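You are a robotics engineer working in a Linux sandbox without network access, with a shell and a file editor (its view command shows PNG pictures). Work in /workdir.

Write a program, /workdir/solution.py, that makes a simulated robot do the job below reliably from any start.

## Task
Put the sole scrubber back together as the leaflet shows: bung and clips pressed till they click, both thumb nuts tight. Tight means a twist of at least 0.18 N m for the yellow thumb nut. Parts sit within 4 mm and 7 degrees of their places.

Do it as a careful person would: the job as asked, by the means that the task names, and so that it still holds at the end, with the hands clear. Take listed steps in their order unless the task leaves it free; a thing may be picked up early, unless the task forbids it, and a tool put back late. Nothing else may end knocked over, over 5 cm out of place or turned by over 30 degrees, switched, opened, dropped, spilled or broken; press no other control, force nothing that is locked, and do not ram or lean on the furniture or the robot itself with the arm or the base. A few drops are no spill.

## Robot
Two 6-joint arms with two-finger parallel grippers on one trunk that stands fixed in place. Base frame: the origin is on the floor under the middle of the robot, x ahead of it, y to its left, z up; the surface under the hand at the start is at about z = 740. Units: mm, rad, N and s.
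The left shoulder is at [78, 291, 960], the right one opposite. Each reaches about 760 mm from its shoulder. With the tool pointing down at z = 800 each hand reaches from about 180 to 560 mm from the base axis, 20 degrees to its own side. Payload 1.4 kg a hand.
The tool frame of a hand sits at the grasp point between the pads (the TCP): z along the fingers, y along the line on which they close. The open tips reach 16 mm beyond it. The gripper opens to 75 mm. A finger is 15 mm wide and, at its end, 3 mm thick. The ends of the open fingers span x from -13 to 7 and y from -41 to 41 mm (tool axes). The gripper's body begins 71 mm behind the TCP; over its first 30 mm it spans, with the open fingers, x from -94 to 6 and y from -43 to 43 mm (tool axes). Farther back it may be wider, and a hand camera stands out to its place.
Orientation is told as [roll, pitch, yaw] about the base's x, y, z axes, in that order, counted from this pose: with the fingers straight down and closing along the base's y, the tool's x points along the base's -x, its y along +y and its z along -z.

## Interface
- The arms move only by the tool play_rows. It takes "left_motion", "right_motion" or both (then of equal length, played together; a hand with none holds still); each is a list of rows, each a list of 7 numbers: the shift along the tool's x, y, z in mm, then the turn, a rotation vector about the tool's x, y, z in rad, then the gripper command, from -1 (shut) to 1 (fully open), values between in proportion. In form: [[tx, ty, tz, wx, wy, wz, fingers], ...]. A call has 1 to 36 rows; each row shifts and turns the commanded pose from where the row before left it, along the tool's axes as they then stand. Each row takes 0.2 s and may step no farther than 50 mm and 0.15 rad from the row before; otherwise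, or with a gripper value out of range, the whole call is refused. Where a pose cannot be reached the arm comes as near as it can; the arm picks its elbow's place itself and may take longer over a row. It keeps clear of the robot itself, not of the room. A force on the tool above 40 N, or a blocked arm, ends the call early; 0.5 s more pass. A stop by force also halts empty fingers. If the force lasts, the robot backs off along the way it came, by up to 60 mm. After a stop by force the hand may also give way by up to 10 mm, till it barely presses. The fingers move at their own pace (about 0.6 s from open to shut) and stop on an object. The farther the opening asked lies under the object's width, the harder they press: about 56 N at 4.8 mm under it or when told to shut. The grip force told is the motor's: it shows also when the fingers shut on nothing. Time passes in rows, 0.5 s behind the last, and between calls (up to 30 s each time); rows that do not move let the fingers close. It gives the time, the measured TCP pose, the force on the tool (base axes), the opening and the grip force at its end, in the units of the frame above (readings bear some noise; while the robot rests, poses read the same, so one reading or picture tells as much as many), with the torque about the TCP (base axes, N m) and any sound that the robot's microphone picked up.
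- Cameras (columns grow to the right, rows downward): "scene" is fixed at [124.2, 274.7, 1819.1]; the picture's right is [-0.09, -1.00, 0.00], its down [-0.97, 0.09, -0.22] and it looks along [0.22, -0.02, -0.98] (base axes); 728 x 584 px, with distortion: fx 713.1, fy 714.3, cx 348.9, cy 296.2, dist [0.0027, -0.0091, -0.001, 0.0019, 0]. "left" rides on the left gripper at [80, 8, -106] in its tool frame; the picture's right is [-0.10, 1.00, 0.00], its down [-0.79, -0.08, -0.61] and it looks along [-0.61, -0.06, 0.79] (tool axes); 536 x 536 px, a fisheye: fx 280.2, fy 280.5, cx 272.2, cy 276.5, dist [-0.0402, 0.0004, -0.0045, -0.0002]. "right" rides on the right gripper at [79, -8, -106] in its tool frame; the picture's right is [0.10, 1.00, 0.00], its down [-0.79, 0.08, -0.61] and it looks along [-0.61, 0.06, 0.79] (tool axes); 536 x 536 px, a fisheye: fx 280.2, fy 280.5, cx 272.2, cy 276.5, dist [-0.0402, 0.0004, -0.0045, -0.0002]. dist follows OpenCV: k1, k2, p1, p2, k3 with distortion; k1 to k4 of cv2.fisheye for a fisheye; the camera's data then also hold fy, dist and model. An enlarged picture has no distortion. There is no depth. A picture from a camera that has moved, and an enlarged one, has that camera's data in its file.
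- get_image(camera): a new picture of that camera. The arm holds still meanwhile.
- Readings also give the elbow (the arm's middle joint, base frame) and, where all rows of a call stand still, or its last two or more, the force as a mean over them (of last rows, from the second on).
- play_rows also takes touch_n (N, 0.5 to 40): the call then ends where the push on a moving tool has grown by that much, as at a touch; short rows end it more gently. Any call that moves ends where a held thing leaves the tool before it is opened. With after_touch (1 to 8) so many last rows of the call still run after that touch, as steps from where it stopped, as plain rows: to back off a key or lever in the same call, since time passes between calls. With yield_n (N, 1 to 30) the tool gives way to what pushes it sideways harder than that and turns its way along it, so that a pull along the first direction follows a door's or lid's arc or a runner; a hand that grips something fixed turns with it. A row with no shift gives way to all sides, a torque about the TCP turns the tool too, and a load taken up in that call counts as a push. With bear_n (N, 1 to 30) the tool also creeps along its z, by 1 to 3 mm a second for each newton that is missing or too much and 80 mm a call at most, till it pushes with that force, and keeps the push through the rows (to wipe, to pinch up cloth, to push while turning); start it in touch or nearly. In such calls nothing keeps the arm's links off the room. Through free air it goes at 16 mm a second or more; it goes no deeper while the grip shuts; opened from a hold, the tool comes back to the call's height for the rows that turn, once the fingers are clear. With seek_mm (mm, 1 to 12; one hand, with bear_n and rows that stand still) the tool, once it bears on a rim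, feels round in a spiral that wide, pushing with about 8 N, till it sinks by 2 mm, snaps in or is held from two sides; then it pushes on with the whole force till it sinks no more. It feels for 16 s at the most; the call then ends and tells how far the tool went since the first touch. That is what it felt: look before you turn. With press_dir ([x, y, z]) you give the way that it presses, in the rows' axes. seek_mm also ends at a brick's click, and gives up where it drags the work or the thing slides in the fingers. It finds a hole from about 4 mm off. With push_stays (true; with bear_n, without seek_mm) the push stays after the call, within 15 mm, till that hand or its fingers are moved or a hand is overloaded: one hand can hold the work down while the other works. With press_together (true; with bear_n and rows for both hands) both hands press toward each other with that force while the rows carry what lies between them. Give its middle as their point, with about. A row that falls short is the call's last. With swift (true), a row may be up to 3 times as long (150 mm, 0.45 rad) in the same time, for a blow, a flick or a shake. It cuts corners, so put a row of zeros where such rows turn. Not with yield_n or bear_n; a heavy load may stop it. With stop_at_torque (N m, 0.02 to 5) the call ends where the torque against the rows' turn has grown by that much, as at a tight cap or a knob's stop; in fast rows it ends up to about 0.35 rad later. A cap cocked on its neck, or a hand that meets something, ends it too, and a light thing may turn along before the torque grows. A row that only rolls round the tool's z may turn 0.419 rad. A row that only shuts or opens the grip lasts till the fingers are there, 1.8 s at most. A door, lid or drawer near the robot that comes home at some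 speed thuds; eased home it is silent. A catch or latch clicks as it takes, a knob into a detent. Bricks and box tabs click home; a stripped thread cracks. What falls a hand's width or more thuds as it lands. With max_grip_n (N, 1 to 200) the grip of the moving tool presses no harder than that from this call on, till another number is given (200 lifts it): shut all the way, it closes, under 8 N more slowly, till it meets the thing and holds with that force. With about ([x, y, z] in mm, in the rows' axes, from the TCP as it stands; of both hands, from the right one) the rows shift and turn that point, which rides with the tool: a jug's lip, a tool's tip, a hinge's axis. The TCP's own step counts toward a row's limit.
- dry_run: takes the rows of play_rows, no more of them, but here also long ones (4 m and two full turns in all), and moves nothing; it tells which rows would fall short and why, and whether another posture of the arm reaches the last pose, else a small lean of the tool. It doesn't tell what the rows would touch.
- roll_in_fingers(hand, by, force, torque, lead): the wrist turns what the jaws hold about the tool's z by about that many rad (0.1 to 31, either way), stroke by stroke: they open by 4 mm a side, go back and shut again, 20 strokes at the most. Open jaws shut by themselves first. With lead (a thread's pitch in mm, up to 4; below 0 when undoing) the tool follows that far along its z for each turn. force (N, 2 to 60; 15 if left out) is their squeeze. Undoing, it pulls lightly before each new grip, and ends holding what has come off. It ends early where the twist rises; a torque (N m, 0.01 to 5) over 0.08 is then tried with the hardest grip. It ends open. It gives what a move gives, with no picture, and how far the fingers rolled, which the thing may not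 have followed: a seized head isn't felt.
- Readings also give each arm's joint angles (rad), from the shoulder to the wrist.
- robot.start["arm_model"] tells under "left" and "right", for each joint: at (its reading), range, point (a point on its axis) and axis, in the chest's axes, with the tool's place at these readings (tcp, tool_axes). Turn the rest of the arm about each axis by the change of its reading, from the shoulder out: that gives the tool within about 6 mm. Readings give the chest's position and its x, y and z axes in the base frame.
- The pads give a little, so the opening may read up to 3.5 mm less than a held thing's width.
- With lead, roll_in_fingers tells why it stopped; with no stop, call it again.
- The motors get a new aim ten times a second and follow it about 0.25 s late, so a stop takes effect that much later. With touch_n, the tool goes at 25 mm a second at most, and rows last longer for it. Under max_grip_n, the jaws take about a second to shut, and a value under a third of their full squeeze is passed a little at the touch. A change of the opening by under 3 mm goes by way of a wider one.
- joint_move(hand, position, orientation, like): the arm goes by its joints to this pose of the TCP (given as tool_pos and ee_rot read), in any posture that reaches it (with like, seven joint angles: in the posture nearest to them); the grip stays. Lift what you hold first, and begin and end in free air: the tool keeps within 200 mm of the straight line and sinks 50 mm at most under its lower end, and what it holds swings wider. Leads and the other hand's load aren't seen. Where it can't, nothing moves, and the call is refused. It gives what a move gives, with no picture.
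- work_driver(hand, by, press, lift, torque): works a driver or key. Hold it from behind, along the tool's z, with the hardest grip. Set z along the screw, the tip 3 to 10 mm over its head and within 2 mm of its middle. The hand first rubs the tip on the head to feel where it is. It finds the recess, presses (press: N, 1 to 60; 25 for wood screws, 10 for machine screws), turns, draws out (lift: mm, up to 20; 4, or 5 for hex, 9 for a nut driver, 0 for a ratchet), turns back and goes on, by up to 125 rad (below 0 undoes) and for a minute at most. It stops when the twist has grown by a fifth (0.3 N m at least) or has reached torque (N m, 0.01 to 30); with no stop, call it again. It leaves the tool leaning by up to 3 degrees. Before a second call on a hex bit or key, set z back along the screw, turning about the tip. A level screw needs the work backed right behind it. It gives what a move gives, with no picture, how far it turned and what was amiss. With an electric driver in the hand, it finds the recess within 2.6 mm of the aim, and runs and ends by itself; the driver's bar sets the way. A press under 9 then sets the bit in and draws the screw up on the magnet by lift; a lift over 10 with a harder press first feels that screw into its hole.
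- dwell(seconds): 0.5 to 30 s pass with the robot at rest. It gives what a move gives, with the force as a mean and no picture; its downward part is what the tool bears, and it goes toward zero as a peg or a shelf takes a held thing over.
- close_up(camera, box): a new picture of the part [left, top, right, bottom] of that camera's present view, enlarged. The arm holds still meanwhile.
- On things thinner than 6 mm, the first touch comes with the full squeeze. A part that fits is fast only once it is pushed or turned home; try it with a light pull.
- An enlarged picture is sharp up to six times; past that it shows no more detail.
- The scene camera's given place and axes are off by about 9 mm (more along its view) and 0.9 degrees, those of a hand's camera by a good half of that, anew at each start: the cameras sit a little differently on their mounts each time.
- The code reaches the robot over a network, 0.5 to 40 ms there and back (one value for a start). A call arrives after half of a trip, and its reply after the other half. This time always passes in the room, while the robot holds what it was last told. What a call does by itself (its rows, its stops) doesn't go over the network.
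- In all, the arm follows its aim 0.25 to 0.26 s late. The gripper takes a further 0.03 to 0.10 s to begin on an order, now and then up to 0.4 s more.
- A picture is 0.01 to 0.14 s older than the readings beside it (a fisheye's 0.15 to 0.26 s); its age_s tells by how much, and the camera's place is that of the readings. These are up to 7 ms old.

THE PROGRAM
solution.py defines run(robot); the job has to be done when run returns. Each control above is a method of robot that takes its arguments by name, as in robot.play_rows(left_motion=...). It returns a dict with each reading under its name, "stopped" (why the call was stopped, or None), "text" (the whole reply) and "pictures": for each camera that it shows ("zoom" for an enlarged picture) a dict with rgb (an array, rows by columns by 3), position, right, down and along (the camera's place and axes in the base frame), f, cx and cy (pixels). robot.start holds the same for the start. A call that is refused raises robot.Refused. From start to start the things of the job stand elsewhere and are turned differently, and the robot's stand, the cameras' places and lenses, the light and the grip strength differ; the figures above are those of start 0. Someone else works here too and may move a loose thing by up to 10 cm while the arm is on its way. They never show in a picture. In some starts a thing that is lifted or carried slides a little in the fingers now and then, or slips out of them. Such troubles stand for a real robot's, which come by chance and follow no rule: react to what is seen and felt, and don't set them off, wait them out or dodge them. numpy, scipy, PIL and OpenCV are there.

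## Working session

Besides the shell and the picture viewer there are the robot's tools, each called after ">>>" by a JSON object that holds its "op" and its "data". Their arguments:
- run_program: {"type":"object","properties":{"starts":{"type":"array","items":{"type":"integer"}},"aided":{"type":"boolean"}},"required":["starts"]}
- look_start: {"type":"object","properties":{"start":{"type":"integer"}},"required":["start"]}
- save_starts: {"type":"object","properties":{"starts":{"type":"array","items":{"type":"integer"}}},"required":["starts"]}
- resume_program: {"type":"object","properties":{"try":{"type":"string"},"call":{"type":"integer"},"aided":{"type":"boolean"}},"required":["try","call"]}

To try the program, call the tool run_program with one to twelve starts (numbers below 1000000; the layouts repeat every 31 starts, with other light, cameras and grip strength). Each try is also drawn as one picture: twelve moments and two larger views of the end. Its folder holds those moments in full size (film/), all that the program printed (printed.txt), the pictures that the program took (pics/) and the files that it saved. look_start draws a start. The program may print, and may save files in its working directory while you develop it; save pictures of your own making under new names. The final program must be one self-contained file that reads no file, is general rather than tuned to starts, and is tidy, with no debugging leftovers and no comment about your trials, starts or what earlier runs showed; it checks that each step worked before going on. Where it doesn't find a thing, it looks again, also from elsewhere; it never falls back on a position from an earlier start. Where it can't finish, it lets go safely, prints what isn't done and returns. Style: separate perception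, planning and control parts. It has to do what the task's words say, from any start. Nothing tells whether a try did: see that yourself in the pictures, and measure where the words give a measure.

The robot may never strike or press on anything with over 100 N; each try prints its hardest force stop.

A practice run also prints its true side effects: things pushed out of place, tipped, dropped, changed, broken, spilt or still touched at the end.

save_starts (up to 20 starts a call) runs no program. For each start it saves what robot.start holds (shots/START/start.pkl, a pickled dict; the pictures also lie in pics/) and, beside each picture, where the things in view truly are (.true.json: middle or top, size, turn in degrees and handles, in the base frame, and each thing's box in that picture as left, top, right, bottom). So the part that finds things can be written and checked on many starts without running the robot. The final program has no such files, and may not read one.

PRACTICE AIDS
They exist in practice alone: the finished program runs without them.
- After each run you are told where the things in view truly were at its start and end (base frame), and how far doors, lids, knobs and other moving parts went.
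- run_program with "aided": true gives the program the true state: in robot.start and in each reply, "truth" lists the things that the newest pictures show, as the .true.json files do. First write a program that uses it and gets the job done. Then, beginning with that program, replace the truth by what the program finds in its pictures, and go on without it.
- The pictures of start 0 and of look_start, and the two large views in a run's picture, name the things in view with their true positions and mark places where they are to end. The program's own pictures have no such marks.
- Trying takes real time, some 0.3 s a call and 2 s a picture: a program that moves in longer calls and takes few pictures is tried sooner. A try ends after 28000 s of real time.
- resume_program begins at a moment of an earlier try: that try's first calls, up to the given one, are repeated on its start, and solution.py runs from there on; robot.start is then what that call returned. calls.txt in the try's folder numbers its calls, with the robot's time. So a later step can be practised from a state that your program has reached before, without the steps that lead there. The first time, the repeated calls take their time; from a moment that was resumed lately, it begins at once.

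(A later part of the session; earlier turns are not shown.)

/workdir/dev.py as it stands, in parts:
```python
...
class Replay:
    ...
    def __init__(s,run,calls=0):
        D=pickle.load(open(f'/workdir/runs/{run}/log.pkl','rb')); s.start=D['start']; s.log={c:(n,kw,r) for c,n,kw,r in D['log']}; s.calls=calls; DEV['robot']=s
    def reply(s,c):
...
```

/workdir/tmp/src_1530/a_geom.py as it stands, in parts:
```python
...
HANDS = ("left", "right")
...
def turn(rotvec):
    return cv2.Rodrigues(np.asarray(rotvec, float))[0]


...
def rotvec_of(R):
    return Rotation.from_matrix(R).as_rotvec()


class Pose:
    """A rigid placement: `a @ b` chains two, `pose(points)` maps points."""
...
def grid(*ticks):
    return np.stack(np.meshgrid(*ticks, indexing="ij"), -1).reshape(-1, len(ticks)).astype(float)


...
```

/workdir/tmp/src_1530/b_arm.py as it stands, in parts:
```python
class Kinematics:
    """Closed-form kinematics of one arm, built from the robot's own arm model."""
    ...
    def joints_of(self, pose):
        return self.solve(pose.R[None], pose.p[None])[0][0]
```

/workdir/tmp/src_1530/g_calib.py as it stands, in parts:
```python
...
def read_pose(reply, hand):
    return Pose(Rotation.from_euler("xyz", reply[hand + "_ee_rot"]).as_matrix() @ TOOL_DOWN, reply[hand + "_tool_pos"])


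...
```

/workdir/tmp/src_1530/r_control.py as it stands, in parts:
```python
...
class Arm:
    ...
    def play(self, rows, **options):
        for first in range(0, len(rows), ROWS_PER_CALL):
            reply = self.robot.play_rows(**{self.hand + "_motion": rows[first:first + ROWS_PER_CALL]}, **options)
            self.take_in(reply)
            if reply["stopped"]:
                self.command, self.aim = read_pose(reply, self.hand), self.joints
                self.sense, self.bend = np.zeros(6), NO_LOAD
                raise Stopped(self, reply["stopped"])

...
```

```bash
cd /workdir; cat nv.sh; grep -a "STROKES\|stroke\|twist\|back\|final\|away\|stopped\|STOPPED\| at (" runs/017_start16/notes.txt | cut -c12-200 | sed 's/  */ /g' | head -120
```

```text
#!/bin/bash
# nv.sh RUN [from-call] : compact notes
grep -v "route\|  base l\|  base r\|CHECKP\|^left\|^right\|^chest\|^the \|^ *File\|^    [~a-z]\|STOPPED" runs/$1/notes.txt | awk -v f=${2:-27} -v t=${3:-9999} '{ if (match($0,/^\[ *[0-9]+/)) c=substr($0,2,RLENGTH-1)+0; if (c>=f && c<=t) print }' | sed -e 's/; the commanded pose is now the measured one//g' -e 's/ {.*//' -e 's/  */ /g' | cut -c1-${W:-215}
 STROKES left 17 2.6 tilt 165.0 10 0 None
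 at (-54.0, 66.0, 0, 886.0) lag 0.1 off [0.4 0.7 0.6] work 0.01 F [0. 0. 2.] Mz 0.01 open 41.0 grip 0.0 []
 stroke 0 (-173.0, 66.0, 0, 886.0) lag 0.2 off [-0.2 -0.1 -1.8] work 0.09 F [-2. -2. -1.] Mz 0.09 open 29.3 grip 12.7 []
 back (-174.0, 66.0, 0, 886.0) lag -0.2 off [-1.4 1. 0.4] work -0.01 F [-2. 1. 0.] Mz -0.03 open 41.4 grip 0.1 []
 stroke 1 (72.0, 66.0, 0, 886.0) lag -0.1 off [ 1.1 2. -0.5] work -0.10 F [-3. -2. 0.] Mz 0.03 open 27.7 grip 9.2 []
 back (71.0, 66.0, 0, 886.0) lag -0.2 off [-0.7 -0. 0.1] work -0.00 F [-1. 0. -1.] Mz 0.01 open 40.7 grip 0.1 []
 stroke 2 (-50.0, 65.0, 0, 885.0) lag -0.2 off [-0. 0.7 -1.3] work -0.08 F [-3. -2. 0.] Mz 0.05 open 28.9 grip 10.9 []
 stroke 3 (-169.0, 65.0, 0, 885.0) lag 0.2 off [ 0. 0.6 -1.4] work 0.01 F [-3. -2. 0.] Mz 0.03 open 29.3 grip 8.4 []
 stroke 4 (75.0, 64.0, 0, 884.0) lag -0.0 off [ 0.2 1.7 -1.2] work -0.10 F [-2. -1. 0.] Mz 0.02 open 27.4 grip 9.6 []
 stroke 5 (-45.0, 64.0, 0, 884.0) lag 0.1 off [0.3 1.6 0.2] work -0.28 F [-3. -2. -0.] Mz 0.06 open 28.9 grip 13.4 []
 stroke 6 (-165.0, 64.0, 0, 884.0) lag -0.2 off [ 0.1 1.8 -1.4] work -0.47 F [-4. -3. 0.] Mz 0.04 open 29.3 grip 6.7 []
 stroke 7 (75.0, 63.0, 0, 883.0) lag 0.2 off [ 0.2 2.1 -0.9] work -0.49 F [-3. -3. -1.] Mz 0.04 open 27.4 grip 11.7 []
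 stroke 8 (-46.0, 63.0, 0, 883.0) lag -0.1 off [ 0.4 2.4 -0.9] work -0.59 F [-1. -2. -0.] Mz 0.07 open 28.9 grip 12.5 []
 stroke 9 (-165.0, 62.0, 0, 882.0) lag -0.1 off [ 0.6 2. -1.5] work -0.40 F [-3. -3. -0.] Mz 0.0 open 29.3 grip 6.7 []
 stroke 10 (74.0, 62.0, 0, 882.0) lag -0.2 off [ 0.7 2.4 -1.3] work -0.61 F [-3. -3. -0.] Mz 0.04 open 27.4 grip 10.6 []
 stroke 11 (-46.0, 61.0, 0, 881.0) lag 0.1 off [ 0.4 2.6 -1.3] work -0.53 F [-2. -2. 1.] Mz 0.07 open 28.9 grip 13.4 []
 stroke 12 (-165.0, 61.0, 0, 881.0) lag -0.1 off [ 1.3 2.9 -0.8] work -0.71 F [-3. -3. 0.] Mz 0.03 open 29.3 grip 5.5 []
 stroke 13 (75.0, 61.0, 0, 881.0) lag -0.1 off [ 1.2 3.4 -1.9] work -0.88 F [-4. -3. -0.] Mz 0.09 open 27.4 grip 10.4 []
 stroke 14 (-46.0, 60.0, 0, 880.0) lag -0.1 off [ 1.2 3.4 -1.5] work -1.00 F [-4. -3. 0.] Mz 0.07 open 28.9 grip 11.7 []
 stroke 15 (-155.0, 60.0, 0, 880.0) lag 0.0 off [ 2.9 5.5 -1.8] work -1.08 F [-0. -2. 0.] Mz 0.0 open 27.7 grip 9.0 []
 stroke 16 (83.0, 59.0, 0, 879.0) lag 0.0 off [ 2. 4. -2.3] work -0.87 F [-4. -3. -1.] Mz 0.06 open 28.1 grip 12.4 []
 stroke 17 (-37.0, 59.0, 0, 879.0) lag 0.0 off [ 1.9 4.1 -2.5] work -1.06 F [-3. -4. 1.] Mz 0.04 open 29.3 grip 12.0 []
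 STOPPED stopped in row 34 (left hand): the held thing left the tool; the commanded pose is now the measured one
 TEXT ['stopped in row 34 (left hand): the held thing left the tool; the commanded pose is now the measured one'] {}
 stopped after 108.7
 stroke 18 (-71.0, 59.0, 0, 879.0) lag 11.3 off [ 7.8 19.7 -2.4] work 0.27 F [4. 2. 1.] Mz -0.02 open 7.2 grip 0.0 []
 STOPPED stopped in row 26 (left hand): the held thing left the tool; the commanded pose is now the measured one
 TEXT ['stopped in row 26 (left hand): the held thing left the tool; the commanded pose is now the measured one'] {}
 stopped after 53.3
 stroke 19 (-78.0, 59.0, 0, 879.0) lag 66.9 off [-10. 15.1 4. ] work -0.13 F [1. 0. 1.] Mz -0.06 open 16.0 grip 1.5 []
 stroke 20 (-78.0, 59.0, 0, 879.0) lag 1.5 off [-5. -6.9 -1.7] work 0.23 F [-3. -2. -1.] Mz 0.17 open 29.3 grip 10.5 []
 back (-78.0, 59.0, 0, 879.0) lag 0.5 off [-1.2 -3.5 -1.8] work 0.09 F [-3. 1. -0.] Mz -0.02 open 41.4 grip 0.1 []
 twist 20 2 (-79.0, 59.0, 0, 879.0) lag 1.8 off [ 0. -0.4 -2.4] work 0.30 F [ 4. 1. -0.] Mz 0.22 open 28.9 grip 16.5 []
 twist 20 4 (-79.0, 59.0, 0, 879.0) lag 1.6 off [-0.3 -0.2 -2.2] work 0.28 F [ 4. 0. -0.] Mz 0.24 open 28.9 grip 16.5 []
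 twist 20 6 (-79.0, 59.0, 0, 879.0) lag 1.7 off [-0.7 0.1 -2. ] work 0.26 F [ 5. -0. 0.] Mz 0.28 open 28.9 grip 17.6 []
 twist 20 8 (-79.0, 59.0, 0, 879.0) lag 1.6 off [-0.4 0.2 -1.9] work 0.27 F [ 4. 0. -1.] Mz 0.23 open 28.9 grip 18.0 []
 twist 20 10 (-79.0, 59.0, 0, 879.0) lag 2.0 off [-1. 0.3 -2.2] work 0.27 F [ 4. -0. 0.] Mz 0.23 open 29.3 grip 18.3 []
 twist 20 12 (-79.0, 59.0, 0, 879.0) lag 1.8 off [-1.2 0.6 -2.2] work 0.17 F [ 3. -0. -2.] Mz 0.21 open 29.3 grip 18.6 []
 twist 200 2 (-80.0, 59.0, 0, 879.0) lag 2.2 off [ 0.2 -0.4 -1.4] work 0.41 F [ 3. 1. -0.] Mz 0.37 open 28.1 grip 50.4 []
 twist 200 4 (-81.0, 59.0, 0, 879.0) lag 3.0 off [ 0. -0.4 -1.4] work 0.57 F [ 4. -0. -0.] Mz 0.4 open 28.1 grip 50.9 []
 twist 200 6 (-83.0, 59.0, 0, 879.0) lag 3.2 off [ 0.3 -0.3 -1.4] work 0.60 F [ 3. -1. 0.] Mz 0.49 open 28.1 grip 51.2 []
 twist 200 8 (-84.0, 59.0, 0, 879.0) lag 3.4 off [ 0.1 -0.5 -1.4] work 0.64 F [ 5. -0. 0.] Mz 0.56 open 28.1 grip 51.3 []
 twist 200 10 (-86.0, 59.0, 0, 879.0) lag 3.7 off [ 0.4 -0.5 -1.4] work 0.59 F [ 3. -2. -0.] Mz 0.54 open 28.1 grip 51.2 []
 twist 200 12 (-88.0, 59.0, 0, 879.0) lag 3.9 off [ 0.4 -0.3 -1.5] work 0.66 F [ 2. -1. 0.] Mz 0.57 open 28.1 grip 50.9 []
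 twist 200 14 (-89.0, 59.0, 0, 879.0) lag 4.3 off [ 0.4 -0.2 -1. ] work 0.80 F [ 4. -1. -1.] Mz 0.63 open 28.1 grip 51.1 []
 twist 200 16 (-91.0, 59.0, 0, 879.0) lag 4.4 off [ 0.5 -0.4 -1.5] work 0.83 F [ 4. -0. -1.] Mz 0.65 open 28.1 grip 50.9 []
 twist 200 18 (-93.0, 59.0, 0, 879.0) lag 4.5 off [ 0.4 -0.4 -1.6] work 0.78 F [ 2. -2. -0.] Mz 0.71 open 28.1 grip 50.4 []
 twist 200 20 (-94.0, 59.0, 0, 879.0) lag 4.7 off [ 0.4 -0.4 -1.5] work 0.85 F [ 4. -1. 1.] Mz 0.74 open 28.1 grip 50.6 []
 twist 200 22 (-96.0, 59.0, 0, 879.0) lag 5.3 off [ 0.6 -0.4 -1.5] work 0.98 F [ 5. -1. 0.] Mz 0.76 open 28.1 grip 50.8 []
 twist 200 24 (-97.0, 59.0, 0, 879.0) lag 5.5 off [ 0.6 -0.4 -1.3] work 0.99 F [ 8. -1. 1.] Mz 0.92 open 28.1 grip 51.0 []
 twist 200 26 (-99.0, 59.0, 0, 879.0) lag 5.6 off [ 0.9 -0.4 -1.5] work 0.99 F [ 4. -1. -0.] Mz 0.86 open 28.1 grip 50.7 []
 twist 200 28 (-100.0, 59.0, 0, 879.0) lag 6.0 off [ 0.7 -0.4 -0.9] work 1.10 F [ 4. -1. -1.] Mz 0.87 open 28.1 grip 50.6 []
 twist 200 30 (-102.0, 59.0, 0, 879.0) lag 6.0 off [ 0.8 -0.3 -1. ] work 1.10 F [ 4. -1. -0.] Mz 0.89 open 28.1 grip 51.1 []
 away (-102.0, 59.0, 0, 879.0) lag 0.4 off [11. -6.4 43.6] work 0.03 F [-1. 1. -2.] Mz -0.03 open 41.4 grip 0.2 []
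 STROKES left 17 2.6 tilt 165.0 10 2 0.15
 at (-119.0, 66.0, 0, 886.0) lag 0.1 off [-0.2 -0.4 -0.8] work -0.02 F [ 2. -1. 0.] Mz -0.01 open 40.7 grip 0.0 []
 stroke 0 (122.0, 66.0, 0, 886.0) lag 0.2 off [-1.1 0.4 -1.9] work 0.12 F [-4. -1. 0.] Mz 0.06 open 29.3 grip 8.6 []
 back (122.0, 66.0, 0, 886.0) lag -0.1 off [ 0.6 -1. 0.1] work -0.22 F [-4. 1. -1.] Mz -0.03 open 41.4 grip 0.1 []
 stroke 1 (8.0, 66.0, 0, 886.0) lag 0.6 off [-0.9 0.2 -0.2] work 0.24 F [-2. 1. 2.] Mz -0.01 open 27.4 grip 9.2 []
 back (8.0, 66.0, 0, 886.0) lag -0.2 off [ 0.2 -1.5 -0.3] work -0.27 F [ 0. 0. -0.] Mz 0.01 open 41.4 grip 0.1 []
 stroke 2 (-111.0, 65.0, 0, 885.0) lag 0.4 off [-0.9 0.5 -1. ] work 0.18 F [-3. -0. 0.] Mz 0.06 open 29.3 grip 13.1 []
 back (-110.0, 65.0, 0, 885.0) lag -0.3 off [ 0.4 -1.2 0.3] work -0.26 F [-3. 1. -1.] Mz -0.02 open 41.0 grip 0.0 []
 stroke 3 (133.0, 65.0, 0, 885.0) lag 0.4 off [-1.5 0.3 -1.1] work 0.20 F [-3. -1. 0.] Mz 0.05 open 28.9 grip 11.4 []
 back (133.0, 65.0, 0, 885.0) lag -0.3 off [-0.4 -1.4 -0.2] work -0.28 F [-6. 0. -0.] Mz -0.06 open 40.7 grip 0.0 []
 stroke 4 (10.0, 64.0, 0, 884.0) lag 0.3 off [-0.9 0.7 -1.1] work 0.28 F [-2. -1. 0.] Mz 0.05 open 27.7 grip 11.3 []
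 back (9.0, 64.0, 0, 884.0) lag -0.3 off [-0.5 -2.7 -0.1] work -0.40 F [-3. 0. 0.] Mz -0.02 open 40.7 grip 0.0 []
 stroke 5 (-111.0, 64.0, 0, 884.0) lag 0.5 off [-1.5 0.3 -1.9] work 0.44 F [-3. 0. 2.] Mz 0.05 open 29.3 grip 13.6 []
 back (-111.0, 64.0, 0, 884.0) lag -0.4 off [-0.5 -2.3 -0.2] work -0.42 F [-2. 1. -0.] Mz -0.01 open 41.0 grip 0.0 []
 stroke 6 (132.0, 64.0, 0, 884.0) lag 0.3 off [-1.5 0.5 -1.3] work 0.22 F [-2. 0. 1.] Mz 0.05 open 28.9 grip 12.8 []
 back (132.0, 64.0, 0, 884.0) lag -0.5 off [-1.1 -2.7 -0.5] work -0.43 F [-4. 1. -0.] Mz 0.0 open 40.7 grip 0.0 []
 stroke 7 (9.0, 63.0, 0, 883.0) lag 0.1 off [-0.5 0.7 -1.6] work 0.37 F [-2. -1. 1.] Mz 0.05 open 27.7 grip 9.1 []
 back (9.0, 63.0, 0, 883.0) lag -0.1 off [-1.3 -3.8 -0.5] work -0.52 F [-2. 1. -2.] Mz -0.03 open 40.7 grip 0.1 []
 stroke 8 (-110.0, 63.0, 0, 883.0) lag 0.3 off [-1.2 0.4 -2.1] work 0.36 F [-3. -0. 1.] Mz 0.07 open 29.3 grip 7.9 []
 back (-111.0, 63.0, 0, 883.0) lag -0.2 off [-2. -3.7 0. ] work -0.51 F [ 0. 0. -0.] Mz -0.02 open 41.4 grip 0.1 []
 stroke 9 (133.0, 62.0, 0, 882.0) lag 0.3 off [-1.4 -0.1 -1.5] work 0.44 F [-3. -0. 1.] Mz 0.05 open 28.9 grip 11.3 []
 back (133.0, 62.0, 0, 882.0) lag -0.1 off [-1.5 -4.3 -0.2] work -0.58 F [-3. -0. -1.] Mz -0.02 open 40.7 grip 0.1 []
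 stroke 10 (9.0, 62.0, 0, 882.0) lag 0.1 off [-1.8 0.2 -1. ] work 0.38 F [-0. -1. 1.] Mz 0.11 open 27.7 grip 10.5 []
 back (9.0, 62.0, 0, 882.0) lag -0.4 off [-0.8 -4.6 -1.2] work -0.71 F [-2. 1. 0.] Mz -0.08 open 40.7 grip 0.0 []
 stroke 11 (-110.0, 61.0, 0, 881.0) lag 0.4 off [-2.3 -0.2 -2.2] work 0.53 F [-2. 0. 0.] Mz 0.06 open 29.3 grip 8.4 []
 back (-110.0, 61.0, 0, 881.0) lag -0.1 off [-1.1 -5.1 -1.4] work -0.62 F [-3. 1. -0.] Mz -0.04 open 41.4 grip 0.0 []
 stroke 12 (133.0, 61.0, 0, 881.0) lag -0.0 off [-2.3 -0.2 -1.9] work 0.40 F [-2. -2. 1.] Mz 0.06 open 28.5 grip 10.5 []
 back (134.0, 61.0, 0, 881.0) lag -0.2 off [-0.6 -5.3 -0.4] work -0.72 F [-4. 0. -1.] Mz -0.02 open 40.7 grip 0.1 []
 stroke 13 (11.0, 61.0, 0, 881.0) lag 0.5 off [-2.7 -0.5 -1.5] work 0.57 F [-1. -1. 1.] Mz 0.06 open 27.7 grip 9.4 []
 back (11.0, 61.0, 0, 881.0) lag -0.5 off [-1.3 -4.6 -0.8] work -0.85 F [-1. 0. -1.] Mz -0.03 open 40.7 grip 0.0 []
 stroke 14 (-109.0, 60.0, 0, 880.0) lag 0.5 off [-2.1 -0.2 -2.1] work 0.61 F [-0. -0. 1.] Mz 0.06 open 29.3 grip 11.8 []
 back (-108.0, 60.0, 0, 880.0) lag -0.5 off [-0.9 -5.6 -0.9] work -0.87 F [-2. -0. -0.] Mz -0.02 open 41.4 grip 0.3 []
 stroke 15 (143.0, 60.0, 0, 880.0) lag 0.1 off [-1.1 0.2 -1.7] work 0.69 F [-1. -0. 1.] Mz 0.03 open 27.7 grip 8.8 []
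 back (143.0, 60.0, 0, 880.0) lag -0.4 off [-0.3 -5.4 -0.6] work -0.80 F [-3. 0. -1.] Mz -0.03 open 40.7 grip 0.2 []
 stroke 16 (24.0, 59.0, 0, 879.0) lag 0.4 off [-3.1 -1.1 -1.9] work 0.64 F [-4. -1. 1.] Mz 0.04 open 29.6 grip 7.0 []
 back (25.0, 59.0, 0, 879.0) lag -0.3 off [-0.7 -5.3 -0.8] work -0.78 F [-2. 1. -0.] Mz -0.03 open 40.7 grip 0.6 []
 stroke 17 (-83.0, 59.0, 0, 879.0) lag 0.1 off [-4.9 -1.9 -2.4] work 0.52 F [-1. 0. 0.] Mz -0.01 open 27.4 grip 10.1 []
 back (-82.0, 59.0, 0, 879.0) lag -0.2 off [-1. -5.1 -1.3] work -0.71 F [-6. -0. -1.] Mz -0.03 open 40.7 grip 0.5 []
 STOPPED stopped in row 13 (left hand): the torque grew by the amount asked; the commanded pose is now the measured one
 TEXT ['stopped in row 13 (left hand): the torque grew by the amount asked; the commanded pose is now the measured one'] {}
 stopped after 77.4
 stroke 18 (-131.0, 59.0, 0, 879.0) lag 42.6 off [ 0.5 2.6 -1.4] work 0.13 F [ 1. -0. 1.] Mz -0.16 open 27.7 grip 8.4 []
 back (-131.0, 59.0, 0, 879.0) lag 0.6 off [-0.6 0.7 -1. ] work -0.30 F [-4. 0. -1.] Mz -0.02 open 40.7 grip 0.0 []
 STOPPED stopped in row 8 (left hand): the torque grew by the amount asked; the commanded pose is now the measured one
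 TEXT ['stopped in row 8 (left hand): the torque grew by the amount asked; the commanded pose is now the measured one'] {}
 stopped after 38.0
 stroke 19 (-132.0, 59.0, 0, 879.0) lag 82.1 off [-2.4 7.9 -1.4] work -0.29 F [-2. 1. 0.] Mz -0.06 open 27.4 grip 9.3 []
 back (-132.0, 59.0, 0, 879.0) lag -0.5 off [ 1.7 -1.8 -0.5] work -0.49 F [-3. -0. -0.] Mz -0.04 open 41.4 grip 0.1 []
 STOPPED stopped in row 4 (left hand): the torque grew by the amount asked; the commanded pose is now the measured one
 TEXT ['stopped in row 4 (left hand): the torque grew by the amount asked; the commanded pose is now the measured one'] {}
 stopped after 6.1
 stroke 20 (-132.0, 59.0, 0, 879.0) lag 114.0 off [ 0.9 -0.2 -0.6] work -0.45 F [-4. -0. -1.] Mz -0.08 open 29.3 grip 10.6 []
 back (-132.0, 59.0, 0, 879.0) lag 0.3 off [-0.1 0.7 -0.6] work -0.02 F [-1. -0. 0.] Mz 0.0 open 41.4 grip 0.1 []
 twist 20 2 (-132.0, 59.0, 0, 879.0) lag 1.3 off [-0. 0.9 -1. ] work 0.23 F [2. 0. 0.] Mz 0.17 open 29.3 grip 16.9 []
 twist 20 4 (-132.0, 59.0, 0, 879.0) lag 1.6 off [-0.3 1. -1. ] work 0.31 F [ 3. -2. 0.] Mz 0.12 open 28.9 grip 16.5 []
 twist 20 6 (-132.0, 59.0, 0, 879.0) lag 0.9 off [-0.2 1. -0.9] work -0.01 F [ 3. -1. 0.] Mz 0.13 open 28.9 grip 20.5 []
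 twist 20 8 (-132.0, 59.0, 0, 879.0) lag 1.5 off [-0.7 1.3 -0.7] work 0.16 F [ 2. -1. 0.] Mz 0.1 open 28.9 grip 20.0 []
 twist 20 10 (-132.0, 59.0, 0, 879.0) lag 1.5 off [-0.7 1.5 -0.9] work 0.09 F [ 1. -2. -1.] Mz 0.13 open 28.5 grip 18.6 []
 twist 20 12 (-132.0, 59.0, 0, 879.0) lag 1.4 off [-0.9 1.8 -0.9] work 0.11 F [ 2. -0. -2.] Mz 0.11 open 28.1 grip 17.6 []
 twist 200 2 (-133.0, 59.0, 0, 879.0) lag 1.7 off [-0.7 1.2 -0.5] work 0.28 F [ 3. -0. -1.] Mz 0.21 open 28.9 grip 51.0 []
 twist 200 4 (-135.0, 59.0, 0, 879.0) lag 2.0 off [-0.8 1.2 -0.5] work 0.30 F [ 5. -1. -1.] Mz 0.27 open 28.9 grip 51.2 []
 twist 200 6 (-136.0, 59.0, 0, 879.0) lag 2.3 off [-0.8 1.1 -0.5] work 0.30 F [ 2. -1. -3.] Mz 0.26 open 28.9 grip 51.3 []
 twist 200 8 (-138.0, 59.0, 0, 879.0) lag 2.6 off [-0.7 1.1 -0.5] work 0.42 F [ 2. -1. -2.] Mz 0.3 open 28.9 grip 51.1 []
 twist 200 10 (-139.0, 59.0, 0, 879.0) lag 3.1 off [-0.4 1.1 -0.6] work 0.49 F [ 2. -1. -2.] Mz 0.32 open 28.9 grip 50.9 []
 twist 200 12 (-141.0, 59.0, 0, 879.0) lag 2.9 off [-0.1 1.2 -0.6] work 0.46 F [ 0. -1. -4.] Mz 0.41 open 28.9 grip 50.9 []
 twist 200 14 (-143.0, 59.0, 0, 879.0) lag 3.3 off [-0.4 1.1 -0.6] work 0.55 F [ 3. -2. -0.] Mz 0.38 open 28.9 grip 51.1 []
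```

```bash
cd /workdir && for s in 16 18; do grep -a "twist 200 30\|crack\|twist 20 12" runs/017_start$s/notes.txt | cut -c12-200 | sed 's/  */ /g'; done; for s in 18 29 0 2 21; do echo == $s; grep -a "STROKES\|final\|stopped after\|stroke 1[789]\|stroke 2[0-9]\|no desc" runs/017_start$s/notes.txt | cut -c12-200 | sed -e 's/  */ /g' -e 's/work.*Mz/Mz/' -e 's/, 0, 879.0//' -e 's/ open.*//' ; done
```

```text
 twist 20 12 (-79.0, 59.0, 0, 879.0) lag 1.8 off [-1.2 0.6 -2.2] work 0.17 F [ 3. -0. -2.] Mz 0.21 open 29.3 grip 18.6 []
 twist 200 30 (-102.0, 59.0, 0, 879.0) lag 6.0 off [ 0.8 -0.3 -1. ] work 1.10 F [ 4. -1. -0.] Mz 0.89 open 28.1 grip 51.1 []
 twist 20 12 (-132.0, 59.0, 0, 879.0) lag 1.4 off [-0.9 1.8 -0.9] work 0.11 F [ 2. -0. -2.] Mz 0.11 open 28.1 grip 17.6 []
 twist 200 30 (-154.0, 59.0, 0, 879.0) lag 3.9 off [ 0.4 1.1 -0.7] work 0.70 F [ 4. -3. -0.] Mz 0.53 open 28.5 grip 51.2 []
== 18
 STROKES left 17 3.1 tilt 135.0 10 0 None
 stroke 17 (-134.0, 59.0) lag 0.2 off [2.5 1.2 2.6] Mz 0.1
 stopped after 63.8
 stroke 18 (-143.0, 59.0) lag 56.2 off [ 0.4 13.8 10.4] Mz 0.01
 stroke 19 (-160.0, 59.0) lag 1.0 off [ 0.3 -0.1 -2. ] Mz 0.08
 stroke 20 (-160.0, 59.0) lag 0.9 off [-3.7 -1.3 -1.2] Mz 0.1
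 stopped after 0.6
 final (-161.0, 59.0) lag 14.4 off [-0.7 1.3 -0.9] Mz 0.1
 STROKES right 16 3.3 tilt 128.0 10 0 None
 stroke 17 (-119.0, 59.0) lag 0.5 off [-1.1 -1.4 1.4] Mz 0.1
 stroke 18 (128.0, 59.0) lag 0.5 off [-1. -1.5 1.6] Mz 0.1
 stroke 19 (93.0, 59.0) lag 0.4 off [-1.7 -0.8 3. ] Mz 0.17
 stroke 20 (91.0, 59.0) lag 0.5 off [-1.9 -0.7 2.7] Mz 0.25
 stroke 21 (90.0, 59.0) lag 0.8 off [-2.5 -1. 2.7] Mz 0.15
 stopped after 1.0
 final (90.0, 59.0) lag 14.0 off [ 0.9 -0.3 1.9] Mz 0.02
== 29
 STROKES left 17 2.8 tilt 150.0 14 0 None
 stroke 17 (-77.0, 59.0) lag 0.6 off [-2.2 1. -3.9] Mz 0.05
 stroke 18 (-114.0, 59.0) lag 1.4 off [-1.3 1.7 -4.3] Mz 0.22
 stroke 19 (-115.0, 59.0) lag 1.4 off [-8. -0.5 -4. ] Mz 0.11
 stroke 20 (-120.0, 59.0) lag 1.0 off [-8.3 0.5 -4.4] Mz 0.13
 stopped after 12.1
 final (-121.0, 59.0) lag 2.9 off [-0.5 -8.6 -5.1] Mz 0.0
 STROKES left 17 2.6 tilt 165.0 8 0 0.1
 stroke 17 (24.0, 59.0) lag -0.7 off [11. 4.7 -0.9] Mz 0.07
 stopped after 52.0
 stroke 18 (-19.0, 59.0) lag 68.1 off [ 1.6 11. -2.4] Mz -0.1
 stopped after 3.7
 stroke 19 (-27.0, 59.0) lag 116.3 off [-0.6 0.9 2.1] Mz -0.23
 stopped after 6.9
 stroke 20 (-28.0, 59.0) lag 113.1 off [0.2 1.1 1.8] Mz -0.04
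 stopped after 7.8
 final (-36.0, 59.0) lag 7.2 off [0.5 1.3 2.1] Mz -0.03
== 0
 STROKES left 17 2.6 tilt 165.0 10 0 None
 stroke 17 (-154.0, 59.0) lag 1.7 off [-8.5 -6.1 1. ] Mz 0.03
 stroke 18 (121.0, 59.0) lag 1.7 off [-8.9 -7.1 -0.5] Mz 0.08
 stopped after 54.1
 stroke 19 (121.0, 59.0) lag 66.0 off [ 3.3 -24. -0.4] Mz -0.04
 stopped after 61.5
 stroke 20 (119.0, 59.0) lag 58.6 off [ 0.8 18.4 3.2] Mz -0.04
 stopped after 2.4
 final (116.0, 59.0) lag 12.7 off [ 1.2 -0.6 -0.4] Mz 0.02
 STROKES left 17 2.8 tilt 158.0 10 0 None
 stroke 17 (90.0, 59.0) lag 0.3 off [ 2.2 1.2 -3.4] Mz 0.03
 stopped after 94.3
 stroke 18 (56.0, 59.0) lag 25.7 off [16.6 10.6 -3.1] Mz -0.05
 stroke 19 (54.0, 59.0) lag 1.3 off [-5.7 0.1 -1.5] Mz 0.14
 stroke 20 (53.0, 59.0) lag 0.1 off [8.1 1.6 0.8] Mz 0.08
 final (52.0, 59.0) lag 1.8 off [-0.1 0.6 -1.6] Mz 0.17
== 2
 STROKES left 17 2.6 tilt 165.0 10 0 None
 stroke 17 (-49.0, 59.0) lag -0.1 off [6.4 3.3 4.5] Mz 0.02
 stopped after 39.3
 stroke 18 (-57.0, 59.0) lag 80.7 off [-1.8 17.5 5.4] Mz -0.04
 stroke 19 (-80.0, 59.0) lag 1.8 off [-0.6 0.5 -0.7] Mz 0.25
 stroke 20 (-81.0, 59.0) lag 1.8 off [-0.5 1.1 -0.3] Mz 0.2
 stopped after 0.6
 final (-81.0, 59.0) lag 14.8 off [-0.5 1.5 0.1] Mz 0.03
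 STROKES left 17 2.6 tilt 165.0 10 0 None
 stroke 17 (-151.0, 59.0) lag 0.2 off [ 8.3 0.9 -2.8] Mz 0.1
 stroke 18 (114.0, 59.0) lag 0.9 off [ 9.2 1.2 -2.5] Mz 0.13
 stopped after 24.4
 stroke 19 (114.0, 59.0) lag 95.6 off [ 2.6 20. -3.2] Mz 0.0
 stroke 20 (100.0, 59.0) lag 1.0 off [-3. 1.1 0.2] Mz 0.03
 final (100.0, 59.0) lag 0.9 off [ 0.7 1.2 -0.2] Mz 0.07
== 21
 STROKES left 17 2.6 tilt 165.0 10 0 None
 stroke 17 (-107.0, 59.0) lag 1.2 off [ 1.5 0.2 -0.2] Mz 0.06
 stopped after 120.0
 stroke 18 (-150.0, 59.0) lag 0.1 off [17.3 -1.3 2.4] Mz 0.05
 stopped after 62.7
 stroke 19 (-151.0, 59.0) lag 57.5 off [11.8 13. 6.4] Mz 0.0
 stopped after 120.0
 stroke 20 (-151.0, 59.0) lag 0.0 off [17.1 -3.1 8.5] Mz 0.05
 stopped after 12.5
 final (-153.0, 59.0) lag 2.7 off [0.6 7.3 3.6] Mz -0.01
 STROKES left 17 2.6 tilt 165.0 10 0 None
 stroke 17 (46.0, 59.0) lag 0.8 off [-0.7 -0.3 1.5] Mz 0.09
 stroke 18 (-1.0, 59.0) lag 1.0 off [7.6 4.7 2.3] Mz 0.12
 stopped after 50.2
 stroke 19 (-1.0, 59.0) lag 69.9 off [ 0.2 20. 5. ] Mz -0.05
 stopped after 96.2
 stroke 20 (-6.0, 59.0) lag 23.9 off [13.9 13. 5.6] Mz -0.04
 final (-6.0, 59.0) lag 1.9 off [-1.4 3.4 -0.4] Mz 0.07
```

```bash
cd /workdir && cat > t56.py <<'EOF'
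from dev import *
import matplotlib; matplotlib.use('Agg'); import matplotlib.pyplot as plt
run=sys.argv[1]
d=pickle.load(open(f'runs/{run}/log.pkl','rb'))
fig,ax=plt.subplots(4,1,figsize=(13,10))
for hi,hand in enumerate(HANDS):
    K=Kinematics(d['start'],hand); cmd=read_pose(d['start'],hand); out=[]
    for n,name,kw,r in d['log']:
        if name=='play_rows' and hand+'_motion' in kw:
            for row in kw[hand+'_motion']: cmd=cmd@Pose(turn(row[3:6]),row[:3])
            m=read_pose(r,hand)
            if r['stopped']: cmd=m
            out.append([n,*(cmd.p-m.p),*np.degrees(rotvec_of(cmd.R@m.R.T))])
    out=np.array(out)
    ax[2*hi].plot(out[:,0],out[:,1:4],'.-',lw=.5); ax[2*hi].set_ylim(-20,20); ax[2*hi].grid(); ax[2*hi+1].plot(out[:,0],out[:,4:],'.-',lw=.5); ax[2*hi+1].set_ylim(-4,4); ax[2*hi+1].grid()
plt.tight_layout(); plt.savefig('tmp/drift.png',dpi=80)
EOF
python3 t56.py 017_start21 2>&1 | tail -3
```

```text
    import matplotlib; matplotlib.use('Agg'); import matplotlib.pyplot as plt
    ^^^^^^^^^^^^^^^^^
ModuleNotFoundError: No module named 'matplotlib'
```

```bash
cd /workdir && cat > t56.py <<'EOF'
from dev import *
np.set_printoptions(precision=1,suppress=True,linewidth=200)
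run=sys.argv[1]
d=pickle.load(open(f'runs/{run}/log.pkl','rb'))
def track(hand,f):
    cmd=read_pose(d['start'],hand); out=[]
    for n,name,kw,r in d['log']:
        if name=='play_rows' and hand+'_motion' in kw:
            for row in kw[hand+'_motion']: cmd=cmd@f(np.array(row))
            m=read_pose(r,hand)
            if r['stopped']: cmd=m
            out.append([n,len(kw[hand+'_motion']),*(m.R.T@(cmd.p-m.p)),*np.degrees(rotvec_of(m.R.T@cmd.R)),r[hand+'_opening']])
    return np.array(out)
H={'plain':lambda r:Pose(turn(r[3:6]),r[:3]),
 'r.1':lambda r:Pose(turn(r[3:6]),r[:3].round(1)),
 'r.01':lambda r:Pose(turn(r[3:6].round(3)),r[:3].round(2)),
 'mid':lambda r:Pose(turn(r[3:6]),turn(r[3:6]/2)@r[:3])}
for k,f in H.items():
    o=track('left',f); print(k,o[:,2:8].std(axis=0))
o=track('left',H['plain'])
a,b=int(sys.argv[2]),int(sys.argv[3])
print(o[(o[:,0]>=a)&(o[:,0]<=b)][::int(sys.argv[4])])
EOF
grep -a STROKES runs/017_start0/notes.txt; python3 t56.py 017_start0 0 420 8
```

```text
[291 1329s] STROKES left 17 2.6 tilt 165.0 10 0 None
[357 1886s] STROKES left 17 2.8 tilt 158.0 10 0 None
plain [13.3  5.7  8.2  1.3  2.4  0.5]
r.1 [13.4  5.8  8.2  1.3  2.4  0.5]
r.01 [13.5  6.2  8.4  1.4  2.3  1.5]
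mid [59.4 81.3 41.5  1.3  2.4  0.5]
[[  2.   11.   -2.1   3.6   3.2   0.2   0.   -0.1  75. ]
 [ 29.    2.   -1.2   2.6   0.4  -0.2  -0.3   0.4  42. ]
 [ 39.   10.    2.9   2.5   3.1  -0.6   0.3   0.3  20.4]
 [ 47.    2.    0.8  -0.6   2.8   0.4   0.2   0.1  20.2]
 [ 55.    3.   -7.6   1.   -7.6   0.1  -1.3   0.1  20.2]
 [ 63.    2.    0.7   0.9  -0.   -0.2  -0.    0.1  20.4]
 [ 71.    6.   73.   18.4  28.5  -3.6  13.3   0.9  20.4]
 [ 81.    2.   -2.6  -3.7   1.4   0.5  -0.3   0.3  20.4]
 [ 89.    2.   -0.4  -0.   -0.9   0.1  -0.2   0.   29.4]
 [101.    7.   -4.2   2.2  -6.2  -0.5  -0.7   0.1   5.1]
 [111.    2.   -2.3   0.3  -2.7   0.1  -0.5  -0.2   4.9]
 [123.    4.   -1.2   3.    5.5  -0.2   0.4   0.2  67. ]
 [133.    2.   -2.6   2.8  -4.3  -0.7  -0.9   0.2  46.6]
 [141.    7.    2.8  -3.3   2.8   0.8   0.7   0.2  46.6]
 [153.    4.    2.7  -2.4   2.9  -0.1   0.8  -0.5  48.5]
 [163.    2.   -2.4   3.3  -3.8  -0.2  -0.7   0.4  26.9]
 [171.    5.   -0.6   2.3  -8.8  -1.   -0.5   0.5  34.9]
 [206.   27.   -3.5   0.5   3.7  -0.5  -0.5  -0.7  26.9]
 [216.    2.   -2.6  -0.5  -2.7   0.3  -0.1  -0.1  26.9]
 [228.    7.  -11.    2.8 -13.4   0.1  -2.    0.3  55.3]
 [238.    2.   -1.2   0.   -2.2  -0.   -0.3   0.1  55.1]
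 [250.    4.    4.5   3.6   6.5  -0.4   0.2  -0.5  75. ]
 [260.    2.   -5.9   0.6 -12.5   0.4  -1.5  -0.4  55.9]
 [270.   10.    5.1  -0.3   6.    0.3   0.7   0.4  50. ]
 [282.    2.    3.1  -0.    4.3   0.3   0.1   0.4  28.7]
 [292.   11.   -1.   -0.1   2.9  -0.6  -0.5  -0.2  40.6]
 [301.   18.    3.    1.6   1.4   0.5  -0.3   0.4  27.5]
 [309.   35.   -1.4   2.7   3.2   1.2  -1.3   1.2  27.4]
 [317.   35.   -7.2   3.5   4.7   1.5  -3.    1.4  26.2]
 [325.    7.   -2.4  -3.1  -8.    0.5  -1.2  -0.5  41. ]
 [337.    7.   -6.1   3.   -2.1  -0.8  -0.9   0.2  28.7]
 [347.    3.   -7.1  -1.3  -8.2   0.2  -1.4   0.   28.7]
 [355.    4.   -5.4   1.3  -8.5  -0.2  -1.3  -0.   36.7]
 [366.   18.    2.8   0.4   2.9  -0.6  -0.4  -0.1  41.1]
 [374.   35.    3.2  -1.3   1.3  -0.    0.    0.2  29.2]
 [382.   35.    5.3  -1.4   0.7  -0.1   0.3   0.1  29.6]
 [390.    2.    0.3  -1.5  -0.3   0.5   0.   -0.2  41. ]]
```

```bash
cd /workdir && cat > t57.py <<'EOF'
from dev import *
np.set_printoptions(precision=2,suppress=True,linewidth=200)
run,a,b,st=sys.argv[1],*map(int,sys.argv[2:5])
d=pickle.load(open(f'runs/{run}/log.pkl','rb'))
hand='left'; K=Kinematics(d['start'],hand); cmd=read_pose(d['start'],hand); out=[]
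for n,name,kw,r in d['log']:
    if name=='play_rows' and hand+'_motion' in kw:
        for row in kw[hand+'_motion']: cmd=cmd@Pose(turn(row[3:6]),row[:3])
        m=read_pose(r,hand)
        if r['stopped']: cmd=m
        q=np.array(r[hand+'_joint angles'])[K.JOINTS]
        if a<=n<=b and (n-a)%st==0: print(n,len(kw[hand+'_motion']),np.degrees(K.joints_of(cmd)-K.joints_of(m)),np.degrees(q).round(),np.degrees(K.joints_of(m)-q),r[hand+'_opening'])
EOF
python3 t57.py 017_start0 293 320 3; grep -a STROKES runs/017_start16/notes.txt runs/017_start29/notes.txt | cut -c1-60; python3 t57.py 017_start29 165 205 5;  python3 t57.py 017_start29 166 205 10; grep -a "" runs/017_start0/notes.txt | awk '/^\[ *(6[89]|7[0-4]) /' | cut -c1-220
```

```text
296 2 [-0.23 -0.29  1.23 -0.86 -0.21 -0.27] [  3.  41.  67.  64. 103.  61.] [ 0.07 -0.04  0.09 -0.09  0.04  0.11] 40.6
299 18 [-0.38  0.22 -0.04  0.19 -0.17 -0.82] [  2.  40.  68.  62.  76. -58.] [ 0.07 -0.04  0.08 -0.09  0.05  0.04] 29.2
302 35 [-0.45  0.55 -0.47  0.44 -0.68 -1.19] [  3.  40.  69.  61.  77. -58.] [ 0.03 -0.07  0.11 -0.06 -0.02  0.01] 29.2
305 35 [-0.61  0.81 -0.78  0.46 -1.28 -1.43] [  3.  40.  69.  61.  78. -57.] [ 0.01 -0.02  0.02  0.06 -0.05  0.02] 29.2
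308 35 [-0.58  1.3  -1.65  1.03 -1.53 -1.43] [  3.  39.  70.  60.  78. -57.] [-0.02 -0.07  0.05 -0.04 -0.09 -0.08] 29.6
311 35 [-0.61  1.25 -1.52  0.53 -2.23 -1.46] [  3.  39.  70.  61.  78. -57.] [ 0.01 -0.05  0.03 -0.03  0.04  0.06] 27.4
314 35 [-0.73  1.43 -1.6   0.57 -2.47 -1.76] [  3.  39.  70.  60.  79. -57.] [ 0.01 -0.06  0.11  0.04 -0.07 -0.05] 29.2
317 35 [-0.55  1.44 -1.79  0.15 -3.4  -1.94] [  3.  39.  71.  61.  80. -57.] [ 0.07  0.04  0.13 -0.05  0.07  0.02] 26.2
320 9 [ 0.12  0.77 -0.46 -0.54  0.35  0.53] [  3.  39.  71.  59. 101.  45.] [-0.02  0.05 -0.02  0.1  -0.03  0.05] 41.5
runs/017_start16/notes.txt:[117  784s] STROKES left 17 2.6 t
runs/017_start16/notes.txt:[206 1513s] STROKES left 17 2.6 t
runs/017_start29/notes.txt:[106  592s] STROKES left 17 2.8 t
runs/017_start29/notes.txt:[165 1257s] STROKES left 17 2.6 t
170 2 [ 0.08 -0.13 -1.12  0.49 -0.36  0.21] [ 17.  35.  77.  62. 103.  60.] [ 0.03 -0.04  0.02 -0.02  0.02 -0.09] 40.7
175 18 [-0.18  0.67 -0.8   0.85  0.66 -0.47] [ 16.  35.  77.  61.  75. -59.] [-0.03 -0.02 -0.06  0.06  0.    0.02] 27.9
180 18 [ 0.56  0.8  -1.05  1.    0.34  1.31] [ 17.  35.  77.  61. 103.  59.] [-0.05 -0.02  0.08 -0.15  0.   -0.04] 40.5
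185 18 [-0.04  0.76 -1.29  1.48  1.25 -0.1 ] [ 16.  35.  77.  60.  75. -59.] [-0.05 -0.04  0.11 -0.02 -0.03 -0.06] 29.4
190 18 [ 0.9   0.83 -1.34  1.51  0.82  1.58] [ 16.  35.  77.  61. 102.  59.] [-0.04 -0.1   0.17 -0.18 -0.07 -0.03] 41.4
195 18 [ 0.03  0.35 -0.88  1.24  1.84  0.42] [ 16.  35.  78.  59.  74. -60.] [-0.07  0.05 -0.07  0.07  0.02 -0.  ] 28.3
200 18 [ 1.19  0.87 -1.64  2.04  0.51  1.64] [ 16.  35.  78.  60. 103.  59.] [ 0.01  0.   -0.02  0.05  0.01  0.03] 41.4
205 18 [ 0.04  0.36 -0.97  2.24  3.58  0.21] [ 16.  35.  78.  58.  72. -60.] [-0.08  0.04 -0.04  0.1   0.06 -0.08] 24.6
166 21 [-0.12 -0.62  0.25 -0.35 -0.05  0.45] [ 18.  33.  69.  72. 102.  61.] [-0.01 -0.02  0.01  0.07 -0.03 -0.01] 40.7
176 18 [ 0.47  0.79 -0.95  0.96  0.37  0.85] [ 17.  35.  76.  61. 103.  59.] [-0.02  0.01 -0.05  0.01  0.03 -0.04] 40.9
186 18 [ 0.85  1.06 -1.7   1.81  0.45  1.19] [ 16.  35.  78.  60. 103.  59.] [ 0.    0.04 -0.02 -0.01  0.07  0.02] 41.4
196 18 [ 0.99  1.05 -1.86  2.25  0.48  1.93] [ 16.  35.  78.  59. 103.  58.] [ 0.04 -0.11  0.19 -0.05  0.04 -0.03] 41.4
[ 68  372s]     settled off [-0.25  0.39 11.78] rot [-0.01 -0.11 -0.1 ] F [0.9, -0.7, -1.2] M [-0.02, -0.01, -0.04] open 20.2 short [ 0.07  0.14  0.13 -0.23  0.08  0.16] []
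[ 69  376s]     entered off [-0.31 -0.44  6.87] rot [-0.09  0.04  0.13] F [-0.5, 0.8, 6.5] M [0.02, 0.1, 0.0] open 20.4 short [ 0.03  1.15  0.31 -1.57 -0.04 -0.09] []
[ 70  378s]     lowered off [-0.51 -0.8   6.8 ] rot [ 0.5  -0.11  0.15] F [1.2, 0.1, 4.0] M [-0.02, 0.02, -0.03] open 20.2 short [ 0.02  1.46 -0.58 -0.36 -0.07 -0.11] []
[ 71  384s]     pressed 26 off [-2.06 -5.82  2.4 ] rot [0.09 0.01 0.15] F [0.9, 0.1, 24.4] M [0.04, 0.08, 0.02] open 20.4 short [ 0.02  1.44 -1.76  0.4  -0.07 -0.11] []
[ 72  387s]     pressed 32 off [-2.74 -8.   -1.86] rot [-0.59  0.22  0.15] F [0.4, -0.4, 26.0] M [-0.01, 0.02, 0.02] open 20.4 short [ 0.02  0.7  -1.68  0.34 -0.07 -0.11] []
[ 73  394s]     relaxed off [-0.4  -0.2   6.57] rot [ 0.78 -0.18  0.15] F [0.8, 0.1, 5.4] M [0.01, 0.07, 0.03] open 20.4 short [ 0.    0.84  0.86 -0.25 -0.02  0.  ] []
```

```bash
cd /workdir && cat > t56.py <<'EOF'
from dev import *
np.set_printoptions(precision=1,suppress=True,linewidth=200)
cases=[('017_start0',302,317),('017_start29',171,203),('017_start16',128,140),('017_start16',215,258),('017_start2',0,0)][:4]
H={'plain':lambda r:Pose(turn(r[3:6]),r[:3])}
for a in (0,1,2):
    for b in (2,3,4): H[f'r{a}{b}']=lambda r,a=a,b=b:Pose(turn(r[3:6].round(b)),r[:3].round(a))
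def dead(r,t,w): return Pose(turn(r[3:6]*(np.linalg.norm(r[3:6])>w)),r[:3]*(np.linalg.norm(r[:3])>t))
H['dead']=lambda r:dead(r,0.3,0.0)
logs={c[0]:pickle.load(open(f'runs/{c[0]}/log.pkl','rb')) for c in cases}
for k,f in H.items():
    line=[]
    for run,a,b in cases:
        cmd=None
        for n,name,kw,r in logs[run]['log']:
            if name=='play_rows' and a<=n<=b:
                m=read_pose(r,'left')
                if cmd is None: cmd=m; continue
                for row in kw['left_motion']: cmd=cmd@f(np.array(row))
        line.append(np.r_[m.R.T@(cmd.p-m.p),np.degrees(rotvec_of(m.R.T@cmd.R))])
    print(k,*line)
np.set_printoptions(precision=4)
for n,name,kw,r in logs['017_start29']['log']:
    if n in (176,177): print(np.array(kw['left_motion'])[[0,1,2,3,-3,-2,-1]],{k:v for k,v in kw.items() if k!='left_motion'})
EOF
python3 t56.py
```

```text
plain [-9.1  2.   3.   0.9 -2.7  0.8] [ 7.7 -1.2 -3.1 -0.6  3.5 -0.6] [ 2.2 -0.6 -1.  -1.   0.   0.4] [-5.3  1.2 -7.9 -1.1  0.1 -0.3]
r02 [-9.3 -5.9 -0.6 -7.2 -5.8  2.5] [ 22.1  -1.2 -32.9  -9.2   0.2   1.7] [ 21.5 -32.4  19.6  -9.2  -9.7 -18. ] [  8.9 -27.6  17.1  -3.3  -7.5  -5.1]
r03 [-12.7  -0.2  -4.    0.3  -1.    6.5] [ 17.8   5.1 -34.3   3.4   2.1   4. ] [ 26.6 -26.8  12.4  -0.6   3.2   0.3] [ 12.9 -19.6  11.    1.6  -0.2  -0.8]
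r04 [-12.5  -0.5  -4.1   1.   -2.6   0.5] [ 17.8   3.6 -34.9  -0.7   3.5  -0.3] [ 26.  -26.8  13.1  -0.9   0.2   0.2] [ 12.8 -19.1  11.4  -1.2  -0.1  -0.3]
r12 [-10.3 -10.3   6.   -7.2  -5.8   2.5] [16.8  0.6  0.9 -9.2  0.2  1.7] [  4.9   0.6   2.8  -9.2  -9.7 -18. ] [ 0.6 -9.7 -3.6 -3.3 -7.5 -5.1]
r13 [-13.7  -5.2   2.5   0.3  -1.    6.5] [13.7  3.7 -0.6  3.4  2.1  4. ] [ 2.1  4.2  0.1 -0.6  3.2  0.3] [ 1.2 -1.6 -8.7  1.6 -0.2 -0.8]
r14 [-13.6  -5.5   2.4   1.   -2.6   0.5] [14.3  3.5 -1.3 -0.7  3.5 -0.3] [ 1.9  4.2  0.2 -0.9  0.2  0.2] [ 1.1 -1.5 -8.8 -1.2 -0.1 -0.3]
r22 [-6.1 -2.5  6.  -7.2 -5.8  2.5] [10.  -4.  -0.8 -9.2  0.2  1.7] [  4.3  -4.2   2.   -9.2  -9.7 -18. ] [-5.6 -6.5 -3.2 -3.3 -7.5 -5.1]
r23 [-9.9  2.7  2.8  0.3 -1.   6.5] [ 7.  -1.  -2.5  3.4  2.1  4. ] [ 2.3 -0.6 -1.  -0.6  3.2  0.3] [-5.2  1.3 -7.8  1.6 -0.2 -0.8]
r24 [-9.4  2.2  2.8  1.  -2.6  0.5] [ 7.3 -1.  -3.  -0.7  3.5 -0.3] [ 2.  -0.6 -0.9 -0.9  0.2  0.2] [-5.4  1.3 -7.9 -1.2 -0.1 -0.3]
dead [-5.3  3.2  1.1  0.9 -2.7  0.8] [ 39.9   5.7 -12.9  -0.6   3.5  -0.6] [  8.7 -14.4   0.7  -1.    0.    0.4] [ 12.2 -11.5 -10.6  -1.1   0.1  -0.3]
[[ 0.      0.      0.      0.      0.      0.      0.0933]
 [-1.4617 -1.2418 -5.1398 -0.0562  0.0021 -0.1296  0.0933]
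 [-1.1472 -1.1807  0.3392 -0.0333  0.0004 -0.1227  0.0933]
 [ 0.0429 -0.2159  0.0072 -0.0343  0.0004 -0.1263  0.0933]
 [ 0.1121 -0.1913 -0.0484 -0.0343  0.0006 -0.1264  0.0933]
 [ 0.1084 -0.1776 -0.0514 -0.0344  0.0006 -0.1263  0.0933]
 [ 0.      0.      0.      0.      0.      0.      0.0933]] {}
[[ 0.      0.      0.      0.      0.      0.     -1.    ]
 [-1.5404  1.1031 -5.5777  0.0566  0.0008  0.1309 -1.    ]
 [-1.57    1.2672  0.4196  0.0334 -0.0012  0.1227 -1.    ]
 [-0.2042  0.2079  0.0728  0.0343 -0.0011  0.1267 -1.    ]
 [-0.1357  0.1729  0.0173  0.0342 -0.001   0.1259 -1.    ]
 [-0.1388  0.161   0.015   0.0342 -0.001   0.1258 -1.    ]
 [ 0.      0.      0.      0.      0.      0.     -1.    ]] {'max_grip_n': 8, 'stop_at_torque': 0.1}
```

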